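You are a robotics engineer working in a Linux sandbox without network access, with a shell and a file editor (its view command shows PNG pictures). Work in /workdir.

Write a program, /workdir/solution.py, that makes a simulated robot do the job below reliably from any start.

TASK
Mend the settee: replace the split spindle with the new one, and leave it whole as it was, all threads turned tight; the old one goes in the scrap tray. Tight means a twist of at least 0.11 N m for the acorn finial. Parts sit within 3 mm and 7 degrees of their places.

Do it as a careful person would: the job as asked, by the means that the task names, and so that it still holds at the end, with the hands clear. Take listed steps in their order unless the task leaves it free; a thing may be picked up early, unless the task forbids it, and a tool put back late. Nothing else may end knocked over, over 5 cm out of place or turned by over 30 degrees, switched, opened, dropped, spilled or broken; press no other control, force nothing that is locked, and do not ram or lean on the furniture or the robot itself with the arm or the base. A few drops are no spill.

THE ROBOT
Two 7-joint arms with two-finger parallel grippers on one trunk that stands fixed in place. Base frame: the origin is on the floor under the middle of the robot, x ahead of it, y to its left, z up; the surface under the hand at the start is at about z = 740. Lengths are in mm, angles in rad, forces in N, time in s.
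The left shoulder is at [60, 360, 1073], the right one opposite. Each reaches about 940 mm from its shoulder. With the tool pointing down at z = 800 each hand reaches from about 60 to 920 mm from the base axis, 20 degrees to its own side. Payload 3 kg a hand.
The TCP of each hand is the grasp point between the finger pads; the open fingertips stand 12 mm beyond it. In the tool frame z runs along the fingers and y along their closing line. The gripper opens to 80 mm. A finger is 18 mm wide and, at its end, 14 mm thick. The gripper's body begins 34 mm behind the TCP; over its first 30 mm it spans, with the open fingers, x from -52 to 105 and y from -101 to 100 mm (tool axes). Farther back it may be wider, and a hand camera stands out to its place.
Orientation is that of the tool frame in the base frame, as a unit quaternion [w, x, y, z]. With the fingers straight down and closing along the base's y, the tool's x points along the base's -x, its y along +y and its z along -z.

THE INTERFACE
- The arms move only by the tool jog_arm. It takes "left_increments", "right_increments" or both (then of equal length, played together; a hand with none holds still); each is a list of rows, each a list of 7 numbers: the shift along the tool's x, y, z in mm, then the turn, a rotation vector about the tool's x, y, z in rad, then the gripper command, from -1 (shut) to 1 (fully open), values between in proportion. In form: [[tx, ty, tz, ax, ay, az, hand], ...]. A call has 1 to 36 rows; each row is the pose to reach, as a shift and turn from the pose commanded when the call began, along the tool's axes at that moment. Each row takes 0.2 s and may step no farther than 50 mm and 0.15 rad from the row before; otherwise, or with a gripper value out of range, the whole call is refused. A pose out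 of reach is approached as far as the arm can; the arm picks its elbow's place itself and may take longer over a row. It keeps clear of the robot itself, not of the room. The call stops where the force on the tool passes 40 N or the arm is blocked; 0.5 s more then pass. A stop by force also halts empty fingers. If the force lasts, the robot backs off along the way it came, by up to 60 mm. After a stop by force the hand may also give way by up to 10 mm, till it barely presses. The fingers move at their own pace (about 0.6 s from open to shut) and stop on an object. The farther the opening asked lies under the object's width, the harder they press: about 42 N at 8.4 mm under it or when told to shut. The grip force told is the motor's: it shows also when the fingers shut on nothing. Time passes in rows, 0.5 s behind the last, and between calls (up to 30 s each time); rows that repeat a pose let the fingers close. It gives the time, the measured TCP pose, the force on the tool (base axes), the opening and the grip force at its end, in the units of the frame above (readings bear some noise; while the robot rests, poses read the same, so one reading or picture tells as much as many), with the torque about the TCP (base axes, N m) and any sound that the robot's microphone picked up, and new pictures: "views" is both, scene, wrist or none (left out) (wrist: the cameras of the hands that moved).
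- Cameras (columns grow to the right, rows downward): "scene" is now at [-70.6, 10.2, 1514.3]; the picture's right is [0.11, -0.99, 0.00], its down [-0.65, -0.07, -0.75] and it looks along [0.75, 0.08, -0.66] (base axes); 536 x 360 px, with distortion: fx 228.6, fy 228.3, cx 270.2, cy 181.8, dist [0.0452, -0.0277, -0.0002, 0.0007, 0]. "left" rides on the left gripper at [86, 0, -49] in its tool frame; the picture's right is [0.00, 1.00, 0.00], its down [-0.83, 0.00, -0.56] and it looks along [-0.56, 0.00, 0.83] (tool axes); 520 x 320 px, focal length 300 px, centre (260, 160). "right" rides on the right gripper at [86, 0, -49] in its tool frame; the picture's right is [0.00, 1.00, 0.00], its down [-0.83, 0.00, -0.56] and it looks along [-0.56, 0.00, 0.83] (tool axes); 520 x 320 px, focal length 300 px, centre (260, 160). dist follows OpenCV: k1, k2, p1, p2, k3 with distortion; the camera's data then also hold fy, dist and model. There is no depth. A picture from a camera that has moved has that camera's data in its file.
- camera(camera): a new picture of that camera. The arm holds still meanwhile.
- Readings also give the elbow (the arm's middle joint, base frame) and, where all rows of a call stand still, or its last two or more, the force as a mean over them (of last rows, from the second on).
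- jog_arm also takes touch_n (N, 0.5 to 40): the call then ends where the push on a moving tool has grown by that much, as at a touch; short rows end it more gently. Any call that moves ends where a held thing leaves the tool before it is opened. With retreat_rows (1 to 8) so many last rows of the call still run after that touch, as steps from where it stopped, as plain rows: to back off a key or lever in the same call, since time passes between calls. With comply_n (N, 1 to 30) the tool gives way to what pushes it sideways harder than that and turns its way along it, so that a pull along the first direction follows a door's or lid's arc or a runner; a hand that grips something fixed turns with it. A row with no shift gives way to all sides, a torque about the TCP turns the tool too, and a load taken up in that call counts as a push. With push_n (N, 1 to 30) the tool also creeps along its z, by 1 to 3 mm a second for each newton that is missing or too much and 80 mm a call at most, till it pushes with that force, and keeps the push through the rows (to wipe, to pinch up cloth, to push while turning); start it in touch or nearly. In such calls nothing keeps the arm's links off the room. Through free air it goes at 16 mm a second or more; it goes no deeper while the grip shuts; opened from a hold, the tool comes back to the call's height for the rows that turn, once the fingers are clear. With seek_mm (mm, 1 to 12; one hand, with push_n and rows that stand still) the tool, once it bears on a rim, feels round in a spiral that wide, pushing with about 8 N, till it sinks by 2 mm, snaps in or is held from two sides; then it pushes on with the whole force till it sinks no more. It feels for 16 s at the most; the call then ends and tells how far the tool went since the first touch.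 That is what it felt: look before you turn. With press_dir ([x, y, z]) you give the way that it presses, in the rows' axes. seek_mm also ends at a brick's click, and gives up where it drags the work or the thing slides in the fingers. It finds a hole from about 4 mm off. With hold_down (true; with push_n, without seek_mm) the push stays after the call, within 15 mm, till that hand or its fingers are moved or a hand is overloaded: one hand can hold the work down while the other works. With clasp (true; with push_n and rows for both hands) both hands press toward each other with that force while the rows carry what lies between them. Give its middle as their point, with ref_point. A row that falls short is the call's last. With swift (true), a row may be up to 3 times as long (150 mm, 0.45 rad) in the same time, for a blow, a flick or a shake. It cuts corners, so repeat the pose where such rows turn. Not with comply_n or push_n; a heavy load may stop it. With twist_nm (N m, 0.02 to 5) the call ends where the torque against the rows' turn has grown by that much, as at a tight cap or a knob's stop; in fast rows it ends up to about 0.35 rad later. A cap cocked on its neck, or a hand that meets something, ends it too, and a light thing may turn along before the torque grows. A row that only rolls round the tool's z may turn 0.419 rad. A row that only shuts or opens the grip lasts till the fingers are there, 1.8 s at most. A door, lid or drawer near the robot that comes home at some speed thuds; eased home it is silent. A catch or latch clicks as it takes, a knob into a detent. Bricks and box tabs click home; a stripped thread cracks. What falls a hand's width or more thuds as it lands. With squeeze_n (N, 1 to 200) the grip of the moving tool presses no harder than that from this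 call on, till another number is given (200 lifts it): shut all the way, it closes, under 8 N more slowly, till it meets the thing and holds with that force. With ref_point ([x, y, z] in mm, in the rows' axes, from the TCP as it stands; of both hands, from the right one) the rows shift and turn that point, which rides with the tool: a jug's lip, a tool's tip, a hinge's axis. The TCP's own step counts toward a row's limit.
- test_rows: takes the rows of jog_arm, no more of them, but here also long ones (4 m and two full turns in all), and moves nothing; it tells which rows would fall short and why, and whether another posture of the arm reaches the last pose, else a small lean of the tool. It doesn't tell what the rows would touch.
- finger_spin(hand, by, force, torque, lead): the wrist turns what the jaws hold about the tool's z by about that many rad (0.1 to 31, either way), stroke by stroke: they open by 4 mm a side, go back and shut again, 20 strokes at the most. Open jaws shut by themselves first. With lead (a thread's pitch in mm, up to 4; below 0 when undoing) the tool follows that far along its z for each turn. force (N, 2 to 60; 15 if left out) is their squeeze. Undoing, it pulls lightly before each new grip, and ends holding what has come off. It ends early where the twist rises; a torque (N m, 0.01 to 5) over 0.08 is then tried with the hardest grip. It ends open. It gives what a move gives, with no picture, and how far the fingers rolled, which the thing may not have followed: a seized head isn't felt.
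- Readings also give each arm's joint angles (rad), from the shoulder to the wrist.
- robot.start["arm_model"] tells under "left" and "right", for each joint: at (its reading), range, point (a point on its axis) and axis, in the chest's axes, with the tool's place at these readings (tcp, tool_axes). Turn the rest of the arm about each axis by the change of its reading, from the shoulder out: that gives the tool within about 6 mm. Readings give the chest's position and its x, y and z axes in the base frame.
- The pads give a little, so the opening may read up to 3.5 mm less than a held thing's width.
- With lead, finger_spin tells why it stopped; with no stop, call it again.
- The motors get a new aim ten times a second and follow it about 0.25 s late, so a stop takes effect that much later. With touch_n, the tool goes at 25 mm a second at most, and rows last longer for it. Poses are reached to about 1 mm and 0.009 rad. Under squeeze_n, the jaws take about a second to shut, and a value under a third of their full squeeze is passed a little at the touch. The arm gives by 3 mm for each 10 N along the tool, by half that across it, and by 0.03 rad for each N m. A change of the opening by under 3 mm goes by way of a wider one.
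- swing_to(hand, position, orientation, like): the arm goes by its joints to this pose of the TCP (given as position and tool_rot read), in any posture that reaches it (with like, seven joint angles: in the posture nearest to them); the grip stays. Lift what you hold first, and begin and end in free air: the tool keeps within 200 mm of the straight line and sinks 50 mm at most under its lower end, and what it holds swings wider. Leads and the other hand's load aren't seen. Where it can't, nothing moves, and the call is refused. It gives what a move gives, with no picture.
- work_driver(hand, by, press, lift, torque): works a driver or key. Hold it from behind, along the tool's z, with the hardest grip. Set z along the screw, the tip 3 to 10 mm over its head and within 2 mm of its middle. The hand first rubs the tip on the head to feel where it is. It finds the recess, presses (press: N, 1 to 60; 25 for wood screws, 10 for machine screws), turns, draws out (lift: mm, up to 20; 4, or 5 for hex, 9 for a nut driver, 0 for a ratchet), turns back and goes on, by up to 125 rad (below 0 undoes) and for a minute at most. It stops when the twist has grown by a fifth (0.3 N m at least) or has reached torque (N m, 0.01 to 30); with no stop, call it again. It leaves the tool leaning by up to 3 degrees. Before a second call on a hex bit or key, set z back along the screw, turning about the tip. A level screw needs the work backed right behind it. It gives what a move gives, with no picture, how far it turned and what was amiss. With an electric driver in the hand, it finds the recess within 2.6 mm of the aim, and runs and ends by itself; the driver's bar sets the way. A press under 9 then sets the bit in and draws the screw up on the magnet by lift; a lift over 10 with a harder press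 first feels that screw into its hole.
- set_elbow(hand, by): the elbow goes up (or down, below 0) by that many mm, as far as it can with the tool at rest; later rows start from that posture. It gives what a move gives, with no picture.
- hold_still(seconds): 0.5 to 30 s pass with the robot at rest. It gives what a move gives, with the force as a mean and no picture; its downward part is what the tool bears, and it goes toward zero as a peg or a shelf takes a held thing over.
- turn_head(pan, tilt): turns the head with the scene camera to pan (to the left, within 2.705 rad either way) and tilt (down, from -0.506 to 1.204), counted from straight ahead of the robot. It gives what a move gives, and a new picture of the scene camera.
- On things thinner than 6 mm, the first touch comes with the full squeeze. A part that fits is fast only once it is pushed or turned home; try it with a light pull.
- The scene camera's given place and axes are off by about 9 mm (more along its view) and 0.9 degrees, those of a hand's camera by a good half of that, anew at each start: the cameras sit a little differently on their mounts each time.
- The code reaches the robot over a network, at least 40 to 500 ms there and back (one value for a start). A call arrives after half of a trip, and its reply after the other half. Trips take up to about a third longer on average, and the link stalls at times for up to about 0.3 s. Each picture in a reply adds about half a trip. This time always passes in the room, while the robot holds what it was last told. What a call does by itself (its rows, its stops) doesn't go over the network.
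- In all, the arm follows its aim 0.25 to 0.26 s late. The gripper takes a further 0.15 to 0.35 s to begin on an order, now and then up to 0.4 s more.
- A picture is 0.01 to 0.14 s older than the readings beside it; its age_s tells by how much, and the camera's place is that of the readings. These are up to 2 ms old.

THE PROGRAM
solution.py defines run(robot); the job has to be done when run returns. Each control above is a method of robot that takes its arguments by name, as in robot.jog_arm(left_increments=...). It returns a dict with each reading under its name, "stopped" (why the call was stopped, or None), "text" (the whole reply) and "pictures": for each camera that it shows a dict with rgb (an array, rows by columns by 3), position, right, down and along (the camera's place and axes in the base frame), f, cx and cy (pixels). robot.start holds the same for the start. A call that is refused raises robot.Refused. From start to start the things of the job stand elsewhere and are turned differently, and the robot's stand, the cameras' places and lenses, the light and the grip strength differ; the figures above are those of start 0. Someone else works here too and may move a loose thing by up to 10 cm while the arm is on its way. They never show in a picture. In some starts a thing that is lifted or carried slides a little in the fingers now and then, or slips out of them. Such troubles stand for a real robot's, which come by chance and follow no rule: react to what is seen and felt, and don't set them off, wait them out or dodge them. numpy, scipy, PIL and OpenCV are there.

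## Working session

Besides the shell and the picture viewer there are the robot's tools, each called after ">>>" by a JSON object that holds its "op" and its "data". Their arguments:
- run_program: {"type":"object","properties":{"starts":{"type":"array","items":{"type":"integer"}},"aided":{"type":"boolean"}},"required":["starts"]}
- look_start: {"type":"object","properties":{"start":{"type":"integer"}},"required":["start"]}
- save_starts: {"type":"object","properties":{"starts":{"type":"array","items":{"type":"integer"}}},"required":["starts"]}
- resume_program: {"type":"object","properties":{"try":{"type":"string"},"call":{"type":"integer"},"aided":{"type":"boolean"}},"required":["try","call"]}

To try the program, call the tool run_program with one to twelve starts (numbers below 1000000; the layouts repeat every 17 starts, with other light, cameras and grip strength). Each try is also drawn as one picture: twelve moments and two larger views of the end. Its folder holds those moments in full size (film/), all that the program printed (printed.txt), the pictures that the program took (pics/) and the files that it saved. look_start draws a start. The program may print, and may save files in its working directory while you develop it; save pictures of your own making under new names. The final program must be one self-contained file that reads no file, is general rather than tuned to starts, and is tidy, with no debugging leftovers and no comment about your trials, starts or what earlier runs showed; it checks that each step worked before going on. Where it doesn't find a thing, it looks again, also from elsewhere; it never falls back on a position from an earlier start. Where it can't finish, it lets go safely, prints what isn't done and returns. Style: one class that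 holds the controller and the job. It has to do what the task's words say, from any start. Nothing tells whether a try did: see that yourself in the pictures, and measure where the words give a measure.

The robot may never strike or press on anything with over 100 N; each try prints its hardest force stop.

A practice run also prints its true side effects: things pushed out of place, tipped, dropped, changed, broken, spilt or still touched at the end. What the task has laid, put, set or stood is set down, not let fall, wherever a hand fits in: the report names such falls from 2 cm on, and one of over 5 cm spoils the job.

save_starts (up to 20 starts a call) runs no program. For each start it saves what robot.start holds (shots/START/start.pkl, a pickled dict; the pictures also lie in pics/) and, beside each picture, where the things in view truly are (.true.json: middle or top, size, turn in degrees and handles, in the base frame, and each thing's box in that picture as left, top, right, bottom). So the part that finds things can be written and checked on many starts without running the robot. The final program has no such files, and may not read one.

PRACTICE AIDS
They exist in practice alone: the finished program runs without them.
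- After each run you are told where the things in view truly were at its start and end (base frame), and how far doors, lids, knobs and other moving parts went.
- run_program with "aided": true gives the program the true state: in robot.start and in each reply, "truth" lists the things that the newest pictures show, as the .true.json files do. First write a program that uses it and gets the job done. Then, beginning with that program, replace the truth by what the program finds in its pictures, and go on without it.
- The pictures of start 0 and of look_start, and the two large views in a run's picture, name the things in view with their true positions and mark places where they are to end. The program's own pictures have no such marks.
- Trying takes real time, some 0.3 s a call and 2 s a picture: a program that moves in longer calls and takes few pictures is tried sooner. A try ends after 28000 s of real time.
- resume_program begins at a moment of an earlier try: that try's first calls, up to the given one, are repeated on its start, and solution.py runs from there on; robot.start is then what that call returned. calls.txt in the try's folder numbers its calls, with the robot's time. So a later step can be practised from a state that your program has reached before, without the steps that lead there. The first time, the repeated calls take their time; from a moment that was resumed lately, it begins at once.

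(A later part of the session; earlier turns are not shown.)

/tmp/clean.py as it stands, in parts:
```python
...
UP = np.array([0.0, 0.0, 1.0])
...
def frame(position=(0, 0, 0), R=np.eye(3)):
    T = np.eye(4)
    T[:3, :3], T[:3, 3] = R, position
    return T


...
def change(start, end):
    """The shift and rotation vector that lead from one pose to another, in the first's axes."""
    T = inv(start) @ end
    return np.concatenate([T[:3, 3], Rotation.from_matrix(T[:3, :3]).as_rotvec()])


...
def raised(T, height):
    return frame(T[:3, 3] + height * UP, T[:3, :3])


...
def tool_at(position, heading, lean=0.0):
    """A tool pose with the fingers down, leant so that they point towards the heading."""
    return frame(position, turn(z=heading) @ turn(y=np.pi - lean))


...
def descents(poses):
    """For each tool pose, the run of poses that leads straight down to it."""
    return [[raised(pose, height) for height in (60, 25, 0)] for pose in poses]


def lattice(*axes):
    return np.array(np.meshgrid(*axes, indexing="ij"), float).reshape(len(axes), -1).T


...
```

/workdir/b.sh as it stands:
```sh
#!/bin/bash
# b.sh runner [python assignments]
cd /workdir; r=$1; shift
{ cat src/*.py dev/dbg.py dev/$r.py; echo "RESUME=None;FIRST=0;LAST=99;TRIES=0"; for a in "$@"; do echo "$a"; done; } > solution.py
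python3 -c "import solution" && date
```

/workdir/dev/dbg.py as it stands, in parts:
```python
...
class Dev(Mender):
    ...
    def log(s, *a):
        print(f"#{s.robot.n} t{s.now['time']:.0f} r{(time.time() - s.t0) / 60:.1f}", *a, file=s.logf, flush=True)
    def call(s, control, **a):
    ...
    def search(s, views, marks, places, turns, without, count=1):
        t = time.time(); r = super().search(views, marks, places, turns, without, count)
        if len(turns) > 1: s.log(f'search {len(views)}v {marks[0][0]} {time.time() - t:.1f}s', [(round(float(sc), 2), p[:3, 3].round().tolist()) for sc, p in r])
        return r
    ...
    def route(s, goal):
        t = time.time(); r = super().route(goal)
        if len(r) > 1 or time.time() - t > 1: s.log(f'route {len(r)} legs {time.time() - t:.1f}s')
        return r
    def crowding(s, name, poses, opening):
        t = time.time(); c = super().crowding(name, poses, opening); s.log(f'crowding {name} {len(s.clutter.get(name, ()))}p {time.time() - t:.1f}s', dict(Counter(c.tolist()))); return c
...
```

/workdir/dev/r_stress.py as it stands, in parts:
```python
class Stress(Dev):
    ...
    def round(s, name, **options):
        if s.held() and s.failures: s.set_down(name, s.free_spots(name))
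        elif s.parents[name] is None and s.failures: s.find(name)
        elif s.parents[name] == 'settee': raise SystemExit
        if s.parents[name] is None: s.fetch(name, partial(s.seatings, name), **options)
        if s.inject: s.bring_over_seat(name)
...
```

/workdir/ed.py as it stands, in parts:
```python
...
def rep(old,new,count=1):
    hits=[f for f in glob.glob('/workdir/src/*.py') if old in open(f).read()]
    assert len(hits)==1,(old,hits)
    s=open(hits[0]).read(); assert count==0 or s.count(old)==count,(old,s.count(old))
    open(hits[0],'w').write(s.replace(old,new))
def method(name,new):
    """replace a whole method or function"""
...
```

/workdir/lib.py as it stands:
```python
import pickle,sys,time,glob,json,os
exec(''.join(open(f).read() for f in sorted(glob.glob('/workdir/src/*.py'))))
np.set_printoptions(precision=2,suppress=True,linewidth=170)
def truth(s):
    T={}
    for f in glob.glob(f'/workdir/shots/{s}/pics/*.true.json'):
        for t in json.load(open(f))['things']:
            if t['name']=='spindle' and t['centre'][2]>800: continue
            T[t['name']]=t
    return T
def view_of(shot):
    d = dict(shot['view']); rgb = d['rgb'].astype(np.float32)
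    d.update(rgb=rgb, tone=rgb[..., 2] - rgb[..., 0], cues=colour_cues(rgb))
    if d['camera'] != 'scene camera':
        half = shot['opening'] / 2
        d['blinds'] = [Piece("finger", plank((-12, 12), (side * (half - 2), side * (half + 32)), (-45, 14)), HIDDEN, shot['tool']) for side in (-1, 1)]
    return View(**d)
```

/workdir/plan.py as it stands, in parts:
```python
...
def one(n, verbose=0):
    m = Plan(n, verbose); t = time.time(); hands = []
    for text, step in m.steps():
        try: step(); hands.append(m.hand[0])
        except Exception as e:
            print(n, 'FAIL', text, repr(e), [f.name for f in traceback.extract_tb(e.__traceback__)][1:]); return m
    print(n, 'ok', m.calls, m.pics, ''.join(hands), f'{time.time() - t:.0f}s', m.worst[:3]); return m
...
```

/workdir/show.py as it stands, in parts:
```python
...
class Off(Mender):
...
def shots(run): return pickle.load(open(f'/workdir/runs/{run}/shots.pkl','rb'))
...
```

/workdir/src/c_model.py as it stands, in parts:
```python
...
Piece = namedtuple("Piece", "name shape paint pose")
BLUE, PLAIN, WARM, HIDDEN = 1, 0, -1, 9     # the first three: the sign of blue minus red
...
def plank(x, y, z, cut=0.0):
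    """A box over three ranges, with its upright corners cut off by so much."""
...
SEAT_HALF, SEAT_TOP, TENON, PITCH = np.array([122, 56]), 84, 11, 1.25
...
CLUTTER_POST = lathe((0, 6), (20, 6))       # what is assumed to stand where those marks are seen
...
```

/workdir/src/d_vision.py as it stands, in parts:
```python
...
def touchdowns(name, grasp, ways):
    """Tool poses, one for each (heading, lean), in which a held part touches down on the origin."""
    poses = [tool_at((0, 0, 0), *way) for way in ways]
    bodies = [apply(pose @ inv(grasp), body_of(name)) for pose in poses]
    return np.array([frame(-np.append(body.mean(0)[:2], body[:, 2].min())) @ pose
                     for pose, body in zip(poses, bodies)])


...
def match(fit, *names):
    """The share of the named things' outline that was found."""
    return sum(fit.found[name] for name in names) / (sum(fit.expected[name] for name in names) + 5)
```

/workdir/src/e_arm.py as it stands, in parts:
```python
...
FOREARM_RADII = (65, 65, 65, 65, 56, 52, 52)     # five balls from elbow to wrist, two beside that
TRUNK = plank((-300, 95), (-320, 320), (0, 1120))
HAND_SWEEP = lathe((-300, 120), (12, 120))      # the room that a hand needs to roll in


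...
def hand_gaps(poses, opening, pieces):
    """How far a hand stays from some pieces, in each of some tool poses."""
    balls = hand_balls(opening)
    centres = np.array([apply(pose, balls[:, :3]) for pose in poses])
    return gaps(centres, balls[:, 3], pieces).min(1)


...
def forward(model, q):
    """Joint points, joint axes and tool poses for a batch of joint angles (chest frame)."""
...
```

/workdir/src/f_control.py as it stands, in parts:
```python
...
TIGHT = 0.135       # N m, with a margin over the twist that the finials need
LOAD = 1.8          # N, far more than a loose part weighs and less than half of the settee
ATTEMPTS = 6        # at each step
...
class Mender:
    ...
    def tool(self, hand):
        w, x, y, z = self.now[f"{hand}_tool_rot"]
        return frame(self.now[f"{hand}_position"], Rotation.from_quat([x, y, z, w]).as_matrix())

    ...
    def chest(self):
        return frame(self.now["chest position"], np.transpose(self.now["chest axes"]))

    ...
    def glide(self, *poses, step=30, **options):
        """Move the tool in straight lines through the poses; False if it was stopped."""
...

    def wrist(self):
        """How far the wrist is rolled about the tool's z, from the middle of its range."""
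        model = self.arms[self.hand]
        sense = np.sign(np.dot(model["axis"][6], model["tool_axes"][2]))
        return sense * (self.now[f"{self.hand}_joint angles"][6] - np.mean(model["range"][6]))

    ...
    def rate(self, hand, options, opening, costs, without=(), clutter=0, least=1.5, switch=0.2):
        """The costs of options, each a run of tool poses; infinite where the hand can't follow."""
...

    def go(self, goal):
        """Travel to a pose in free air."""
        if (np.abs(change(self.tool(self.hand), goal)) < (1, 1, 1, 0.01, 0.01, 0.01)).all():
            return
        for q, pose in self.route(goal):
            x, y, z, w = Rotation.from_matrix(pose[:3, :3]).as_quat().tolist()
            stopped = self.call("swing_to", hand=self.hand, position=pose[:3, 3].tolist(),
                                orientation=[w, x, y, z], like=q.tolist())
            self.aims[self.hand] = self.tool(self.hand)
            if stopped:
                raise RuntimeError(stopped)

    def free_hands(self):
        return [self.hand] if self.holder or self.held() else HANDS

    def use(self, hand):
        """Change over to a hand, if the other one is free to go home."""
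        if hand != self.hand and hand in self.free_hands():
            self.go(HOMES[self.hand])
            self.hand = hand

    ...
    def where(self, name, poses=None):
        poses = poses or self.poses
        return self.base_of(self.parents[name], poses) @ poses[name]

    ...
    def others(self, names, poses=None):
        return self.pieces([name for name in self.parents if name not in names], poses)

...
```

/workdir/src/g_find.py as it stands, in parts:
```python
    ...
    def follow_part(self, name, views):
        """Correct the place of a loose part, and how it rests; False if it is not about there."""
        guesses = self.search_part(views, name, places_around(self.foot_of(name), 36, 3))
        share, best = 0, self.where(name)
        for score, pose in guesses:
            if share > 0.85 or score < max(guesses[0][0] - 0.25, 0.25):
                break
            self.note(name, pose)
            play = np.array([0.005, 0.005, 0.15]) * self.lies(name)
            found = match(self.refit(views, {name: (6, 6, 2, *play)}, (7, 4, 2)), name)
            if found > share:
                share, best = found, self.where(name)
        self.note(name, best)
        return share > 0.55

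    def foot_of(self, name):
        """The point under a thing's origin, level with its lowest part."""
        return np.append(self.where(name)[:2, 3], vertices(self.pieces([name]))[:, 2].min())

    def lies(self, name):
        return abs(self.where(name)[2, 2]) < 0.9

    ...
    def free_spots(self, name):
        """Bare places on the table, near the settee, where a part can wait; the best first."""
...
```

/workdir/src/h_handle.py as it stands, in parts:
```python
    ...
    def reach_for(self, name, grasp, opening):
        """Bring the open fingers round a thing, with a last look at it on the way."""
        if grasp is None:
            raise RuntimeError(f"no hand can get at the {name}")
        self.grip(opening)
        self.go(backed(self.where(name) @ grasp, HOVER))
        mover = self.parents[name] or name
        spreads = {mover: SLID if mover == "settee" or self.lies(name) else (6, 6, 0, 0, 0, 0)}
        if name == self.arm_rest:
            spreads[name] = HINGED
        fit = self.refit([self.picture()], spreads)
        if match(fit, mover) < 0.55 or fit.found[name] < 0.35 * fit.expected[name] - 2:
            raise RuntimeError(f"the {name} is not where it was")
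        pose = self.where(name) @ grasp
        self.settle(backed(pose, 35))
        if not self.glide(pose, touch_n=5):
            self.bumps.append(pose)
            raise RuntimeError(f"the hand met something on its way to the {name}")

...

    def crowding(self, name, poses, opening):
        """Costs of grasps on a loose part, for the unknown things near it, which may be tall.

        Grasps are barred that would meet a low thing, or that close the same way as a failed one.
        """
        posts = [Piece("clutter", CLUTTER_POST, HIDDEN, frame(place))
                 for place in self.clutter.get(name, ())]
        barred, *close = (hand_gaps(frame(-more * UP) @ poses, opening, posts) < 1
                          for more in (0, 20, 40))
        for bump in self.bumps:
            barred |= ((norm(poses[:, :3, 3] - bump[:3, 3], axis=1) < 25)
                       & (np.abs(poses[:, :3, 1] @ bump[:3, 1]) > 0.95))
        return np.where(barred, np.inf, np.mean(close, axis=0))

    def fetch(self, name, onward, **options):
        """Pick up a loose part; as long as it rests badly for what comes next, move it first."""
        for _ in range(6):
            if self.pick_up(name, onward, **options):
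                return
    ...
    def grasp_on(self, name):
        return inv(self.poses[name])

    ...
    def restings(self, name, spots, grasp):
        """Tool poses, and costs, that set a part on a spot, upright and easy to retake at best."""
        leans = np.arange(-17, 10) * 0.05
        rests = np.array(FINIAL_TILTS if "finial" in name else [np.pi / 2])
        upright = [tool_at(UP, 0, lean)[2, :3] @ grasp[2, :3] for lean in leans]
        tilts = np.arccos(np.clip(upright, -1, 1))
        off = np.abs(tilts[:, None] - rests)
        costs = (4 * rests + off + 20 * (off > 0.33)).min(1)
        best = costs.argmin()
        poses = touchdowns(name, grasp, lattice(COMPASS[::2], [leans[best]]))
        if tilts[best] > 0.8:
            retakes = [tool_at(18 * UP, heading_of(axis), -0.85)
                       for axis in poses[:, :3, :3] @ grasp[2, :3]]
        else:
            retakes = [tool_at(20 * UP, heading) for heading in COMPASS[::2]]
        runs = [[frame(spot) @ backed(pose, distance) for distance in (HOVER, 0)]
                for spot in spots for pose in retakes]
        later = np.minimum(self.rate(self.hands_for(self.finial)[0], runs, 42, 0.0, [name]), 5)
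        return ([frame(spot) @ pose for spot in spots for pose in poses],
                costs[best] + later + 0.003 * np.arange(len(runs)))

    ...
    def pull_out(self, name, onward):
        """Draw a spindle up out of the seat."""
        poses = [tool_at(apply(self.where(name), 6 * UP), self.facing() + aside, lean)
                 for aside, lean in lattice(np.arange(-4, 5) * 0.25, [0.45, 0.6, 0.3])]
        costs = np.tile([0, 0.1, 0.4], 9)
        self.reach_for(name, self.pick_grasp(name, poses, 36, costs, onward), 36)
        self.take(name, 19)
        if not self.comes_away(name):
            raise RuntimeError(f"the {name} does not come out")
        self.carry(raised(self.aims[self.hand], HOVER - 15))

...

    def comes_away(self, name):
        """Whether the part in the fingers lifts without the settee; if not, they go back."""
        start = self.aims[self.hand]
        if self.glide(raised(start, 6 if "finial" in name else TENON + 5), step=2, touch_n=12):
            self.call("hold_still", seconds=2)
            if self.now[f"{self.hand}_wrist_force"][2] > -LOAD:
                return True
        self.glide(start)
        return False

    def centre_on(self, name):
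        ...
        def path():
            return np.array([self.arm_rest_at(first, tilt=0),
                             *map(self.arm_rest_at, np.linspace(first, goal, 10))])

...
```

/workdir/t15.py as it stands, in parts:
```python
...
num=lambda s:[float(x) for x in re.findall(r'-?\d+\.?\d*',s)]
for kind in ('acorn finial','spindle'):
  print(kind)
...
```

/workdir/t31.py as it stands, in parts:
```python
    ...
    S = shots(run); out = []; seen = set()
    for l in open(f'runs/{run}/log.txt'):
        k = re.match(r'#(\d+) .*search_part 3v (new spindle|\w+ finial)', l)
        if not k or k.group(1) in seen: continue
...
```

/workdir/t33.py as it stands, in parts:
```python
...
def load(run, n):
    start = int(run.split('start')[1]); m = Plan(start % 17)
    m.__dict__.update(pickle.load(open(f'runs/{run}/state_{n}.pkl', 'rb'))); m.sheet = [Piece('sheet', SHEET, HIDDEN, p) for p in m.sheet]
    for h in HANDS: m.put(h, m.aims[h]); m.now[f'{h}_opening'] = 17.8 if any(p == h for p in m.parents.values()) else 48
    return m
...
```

```bash
cd /workdir; cat > e40.py <<'E'
from ed import *
method('comes_away', '''
    def comes_away(self, name):
        """Whether the part in the fingers lifts without the settee; if not, they go back."""
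        start = self.aims[self.hand]
        lifted = self.glide(raised(start, 6 if "finial" in name else TENON + 5), step=2, touch_n=12)
        if lifted and self.weigh() < LOAD:
            return True
        self.glide(start)
        return False
''')
rep('''    def wrist(self):''', '''    def weigh(self):
        """The load that the tool bears, as the mean of several readings."""
        loads = []
        for _ in range(6):
            self.call("hold_still", seconds=0.8)
            loads.append(-self.now[f"{self.hand}_wrist_force"][2])
        return np.mean(loads)

    def wrist(self):''')
rep("LOAD = 1.8          # N, far more than a loose part weighs and less than half of the settee",
    "LOAD = 1.8          # N, far more than a loose part weighs and about half of the settee")
method('crowding', '''
    def crowding(self, name, poses, opening):
        """Costs of grasps on a loose part, for the unknown things near it, which may be tall.

        Grasps are barred that would meet a low thing, that would shut on something else as well,
        or that close the same way as a failed one.
        """
        posts = [Piece("clutter", CLUTTER_POST, HIDDEN, frame(place))
                 for place in self.clutter.get(name, ())]
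        barred, *close = (hand_gaps(frame(-more * UP) @ poses, opening, posts) < 1
                          for more in (0, 20, 40))
        for closing in np.arange(opening - 15, 18, -15):
            barred |= hand_gaps(poses, closing, posts + self.others([name])) < 0
        for bump in self.bumps:
            barred |= ((norm(poses[:, :3, 3] - bump[:3, 3], axis=1) < 25)
                       & (np.abs(poses[:, :3, 1] @ bump[:3, 1]) > 0.95))
        return np.where(barred, np.inf, np.mean(close, axis=0))
''')
rep('''        upright = [tool_at(UP, 0, lean)[2, :3] @ grasp[2, :3] for lean in leans]
        tilts = np.arccos(np.clip(upright, -1, 1))
        off = np.abs(tilts[:, None] - rests)
        costs = (4 * rests + off + 20 * (off > 0.33)).min(1)
''', '''        downs = touchdowns(name, grasp, lattice([0], leans))
        tilts = np.arccos(np.clip(downs[:, 2, :3] @ grasp[2, :3], -1, 1))
        off = np.abs(tilts[:, None] - rests)
        grounded = hand_gaps(downs, 0, [Piece("table", SLAB, HIDDEN, np.eye(4))]) < 3.5
        costs = (4 * rests + off + 20 * (off > 0.33)).min(1) + 100 * grounded
''')
rep('''TRUNK = plank((-300, 95), (-320, 320), (0, 1120))
''', '''TRUNK = plank((-300, 95), (-320, 320), (0, 1120))
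SLAB = plank((-500, 500), (-500, 500), (-100, 0))      # a table top through the origin
''')
rep('''        if match(fit, mover) < 0.55 or fit.found[name] < 0.35 * fit.expected[name] - 2:
''', '''        if (match(fit, mover) < (0.4 if self.lies(mover) else 0.55)
                or fit.found[name] < 0.35 * fit.expected[name] - 2):
''')
rep('''            play = np.array([0.005, 0.005, 0.15]) * self.lies(name)
''', '''            tipping = 0.15 if "finial" in name else 0.005
            play = np.array([tipping, tipping, 0.15]) * self.lies(name)
''')
method('go', '''
    def go(self, goal):
        """Travel to a pose in free air."""
        if (np.abs(change(self.tool(self.hand), goal)) > (1, 1, 1, 0.01, 0.01, 0.01)).any():
            for q, pose in self.route(goal):
                if not self.swing_to(q, pose):
                    raise RuntimeError(self.now["stopped"] or "the hand fell short")

    def swing_to(self, q, pose):
        """Go to a pose by the joints, or else by rows along the same way; False if stopped."""
        x, y, z, w = Rotation.from_matrix(pose[:3, :3]).as_quat().tolist()
        try:
            stopped = self.call("swing_to", hand=self.hand, position=pose[:3, 3].tolist(),
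                                orientation=[w, x, y, z], like=q.tolist())
        except self.robot.Refused:
            way = np.linspace(self.now[f"{self.hand}_joint angles"], q, 12)[1:-1]
            return self.glide(*self.chest() @ forward(self.arms[self.hand], way)[2], pose)
        self.aims[self.hand] = self.tool(self.hand)
        return not stopped
''')
E
python3 e40.py; awk 'length>100' src/*.py; cat > t35.py <<'E'
from t33 import *
m = load('037_start1025', 194); name = 'new spindle'
for lean in (0.15,0.3,0.45,0.6):
    g = tool_at((0,0,6),0,lean)
    m.poses[name]=inv(g)
    spots = m.free_spots(name); poses, costs = m.restings(name, spots, m.grasp_on(name))
    r = m.rate(m.hand, descents(poses), 33, costs, [name], least=3); k = r.argmin()
    print(lean, np.isfinite(r).sum(), len(r), r[k].round(1), poses[k][:3,3], 'tilt', np.degrees(np.arccos((poses[k] @ m.poses[name])[2,2])).round())
E
python3 t35.py
```

```text
0.15 206 720 28.1 [364.43 -97.81 763.25] tilt 57.0
0.3 200 720 28.3 [364.73 -97.51 758.46] tilt 66.0
0.45 218 720 8.5 [364.88 -97.36 755.34] tilt 72.0
0.6 298 720 28.4 [ 366.45 -101.38  756.76] tilt 69.0
```

```bash
cd /workdir; cat > t36.py <<'E'
from show import *
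import re
runs = sorted(os.path.basename(p) for p in glob.glob('runs/037_start*'))
for run in runs[int(sys.argv[1])::2]:
    L = [l for l in open(f'runs/{run}/log.txt') if re.search(r'EXAMINED \w+ finial True', l) and 'tilt 0 ' not in l]
    if not L: continue
    S = shots(run)
    for l in L[:5]:
        n = int(l.split()[0][1:]); name = re.search(r'\w+ finial', l).group(0); i = max(j for j, s in enumerate(S) if s['n'] <= n)
        m = Off(S[i]); m.table = m.where('settee')[2, 3]; t = time.time()
        shares = []; rf = m.refit
        def refit(*a): f = rf(*a); shares.append(match(f, name)); return f
        m.refit = refit
        ok = m.follow_part(name, [view_of(s) for s in S[i - 2:i + 1]]); T = m.where(name)
        print(run[9:], n, ok, len(shares), round(max(shares), 2), T[:3, 3].round(1), 'tilt', round(np.degrees(np.arccos(T[2, 2]))), 'foot', round(m.foot_of(name)[2] - m.table, 1), '| old', re.sub(r' +', ' ', l.split('True')[1].split('local')[0]), l.split("('acorn finial',")[-1].strip(), flush=True)
E
python3 t36.py 0 > o0.txt & python3 t36.py 1 > o1.txt; wait; cat o0.txt o1.txt
```

```text
1020 395 True 33 0.82 [ 739.2 -330.   754. ] tilt 91 foot 0.6 | old  [ 739.4 -329.9 753.4] tilt 90  [739.0, -332.0, 754.0], 90)]
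1020 449 True 1 0.88 [631.2 -23.6 753.4] tilt 89 foot 0.0 | old  [631.3 -23.6 753.2] tilt 90  [630.0, -25.0, 754.0], 90)]
1020 482 True 33 0.83 [630.9 -24.2 753.3] tilt 89 foot -0.2 | old  [631.1 -24.3 752.7] tilt 90  [630.0, -25.0, 754.0], 90)]
1020 504 True 33 0.83 [510.3 -34.6 752.7] tilt 94 foot -0.9 | old  [510.4 -34.6 752.6] tilt 90  [510.0, -36.0, 754.0], 90)]
1020 604 True 2 0.87 [579.2 -84.5 753. ] tilt 89 foot -0.3 | old  [579.3 -84.5 752.5] tilt 90  [580.0, -83.0, 754.0], 90)]
1021 407 True 1 0.88 [741.9  -2.8 753.3] tilt 88 foot -0.2 | old  [742.1 -2.7 752.8] tilt 90  [743.0, -2.0, 754.0], 90)]
1021 442 True 1 0.87 [741.8  -3.2 753.6] tilt 89 foot 0.3 | old  [742.3 -3. 753.3] tilt 90  [743.0, -2.0, 754.0], 90)]
1021 511 True 27 0.9 [ 980.4 -124.5  753. ] tilt 101 foot -0.7 | old  [ 982.8 -126.2 752.1] tilt 90  [981.0, -124.0, 754.0], 90)]
1021 537 True 31 0.67 [ 981.5 -125.   753.5] tilt 78 foot -1.0 | old  [ 971.5 -121. 753.5] tilt 90  [981.0, -124.0, 754.0], 90)]
1021 561 True 27 0.9 [ 981.7 -124.9  751.8] tilt 100 foot -2.0 | old  [ 983.9 -125.5 751.5] tilt 90  [981.0, -124.0, 754.0], 90)]
1023 533 True 1 0.87 [273.4 122.3 754.3] tilt 86 foot 0.6 | old  [273.4 122.1 753.7] tilt 90  [272.0, 124.0, 754.0], 90)]
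1023 569 True 33 0.84 [273.5 122.  754. ] tilt 87 foot 0.3 | old  [273.6 121.9 753.7] tilt 90  [272.0, 124.0, 754.0], 90)]
1031 417 True 8 0.86 [582.2 -93.6 752.5] tilt 140 foot -0.1 | old  [582.3 -93.6 752.4] tilt 135  [583.0, -94.0, 755.0], 141)]
1031 454 True 33 0.76 [582.  -76.7 752.3] tilt 127 foot -0.6 | old  [582.7 -77.1 751.4] tilt 135  [582.0, -75.0, 755.0], 117)]
1031 475 True 33 0.76 [581.2 -76.6 752.8] tilt 124 foot -0.3 | old  [581.1 -76.2 753.6] tilt 90  [582.0, -75.0, 755.0], 117)]
1031 500 True 33 0.71 [581.8 -75.8 752.1] tilt 142 foot -0.8 | old  [581.3 -75.9 752.6] tilt 135  [582.0, -75.0, 755.0], 117)]
1031 525 True 33 0.81 [582.1 -76.8 752. ] tilt 128 foot -0.8 | old  [583.1 -77.2 750.5] tilt 135  [582.0, -75.0, 755.0], 117)]
```

```bash
cd /workdir; seq 0 16 | xargs -P 2 -n 1 python3 plan.py 2>&1 | cut -c1-200
```

```text
1 ok 217 44 llrrrrrlrlll 15s [('l', 165, 0.45, 63), ('r', -14, 0.45, 63), ('r', -14, 0.45, 63)]
0 ok 238 52 llrrrlrrrlll 20s [('l', 180, 0.45, 64), ('r', -14, 0.45, 63), ('r', -14, 0.45, 63)]
2 ok 215 44 llrrrrrrrlll 13s [('l', -165, 0.3, 54), ('r', 14, 0.45, 63), ('r', 14, 0.45, 63)]
3 ok 223 44 llrlrlllrlll 15s [('l', -165, 0.45, 63), ('r', -14, 0.45, 63), ('r', -14, 0.45, 63)]
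4 ok 218 44 llrrrlrrrlll 17s [('l', -165, 0.45, 63), ('r', -14, 0.45, 63), ('r', -14, 0.45, 63)]
5 ok 221 44 llrrrlrrrlll 16s [('l', 179, 0.45, 64), ('r', 0, 0.45, 64), ('r', 0, 0.45, 64)]
6 ok 245 52 lllrrlrrrlll 20s [('l', -180, 0.45, 64), ('r', 0, 0.45, 64), ('r', 0, 0.45, 64)]
7 ok 225 44 llllrlllrlll 18s [('l', -165, 0.45, 63), ('r', 0, 0.45, 64), ('r', 0, 0.45, 64)]
8 ok 218 44 llrrrlrrrlll 19s [('l', 180, 0.45, 64), ('r', 0, 0.45, 64), ('r', 0, 0.45, 64)]
9 ok 218 44 llrrrlrrrlll 17s [('l', 180, 0.45, 64), ('r', 0, 0.45, 64), ('r', 0, 0.45, 64)]
11 ok 218 44 llrrrlllrlll 18s [('l', -165, 0.45, 63), ('r', 0, 0.45, 64), ('r', 0, 0.45, 64)]
10 ok 239 52 llrrrrrrrlrr 24s [('l', 180, 0.45, 64), ('r', 0, 0.45, 64), ('r', 0, 0.45, 64)]
13 ok 223 44 lllrrlrrrlll 19s [('l', -180, 0.45, 64), ('r', 0, 0.45, 64), ('r', 0, 0.45, 64)]
12 ok 241 52 llrrrlllrlll 25s [('l', -165, 0.45, 63), ('r', 14, 0.45, 63), ('r', 14, 0.45, 63)]
14 ok 221 44 llllrllrrlll 17s [('l', -165, 0.45, 63), ('r', 0, 0.45, 64), ('r', 0, 0.45, 64)]
15 ok 211 44 llrrrrrrrlll 15s [('l', -179, 0.45, 64), ('r', 14, 0.45, 63), ('r', 14, 0.45, 63)]
16 ok 215 44 llrrrlrrrlll 16s [('l', -180, 0.45, 64), ('r', 0, 0.15, 46), ('r', 0, 0.15, 46)]
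```

```bash
cd /workdir; ./b.sh r_stress NS=2 NF=4 SALT=7 ATTEMPTS=4
```

```text
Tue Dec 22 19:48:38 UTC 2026
```

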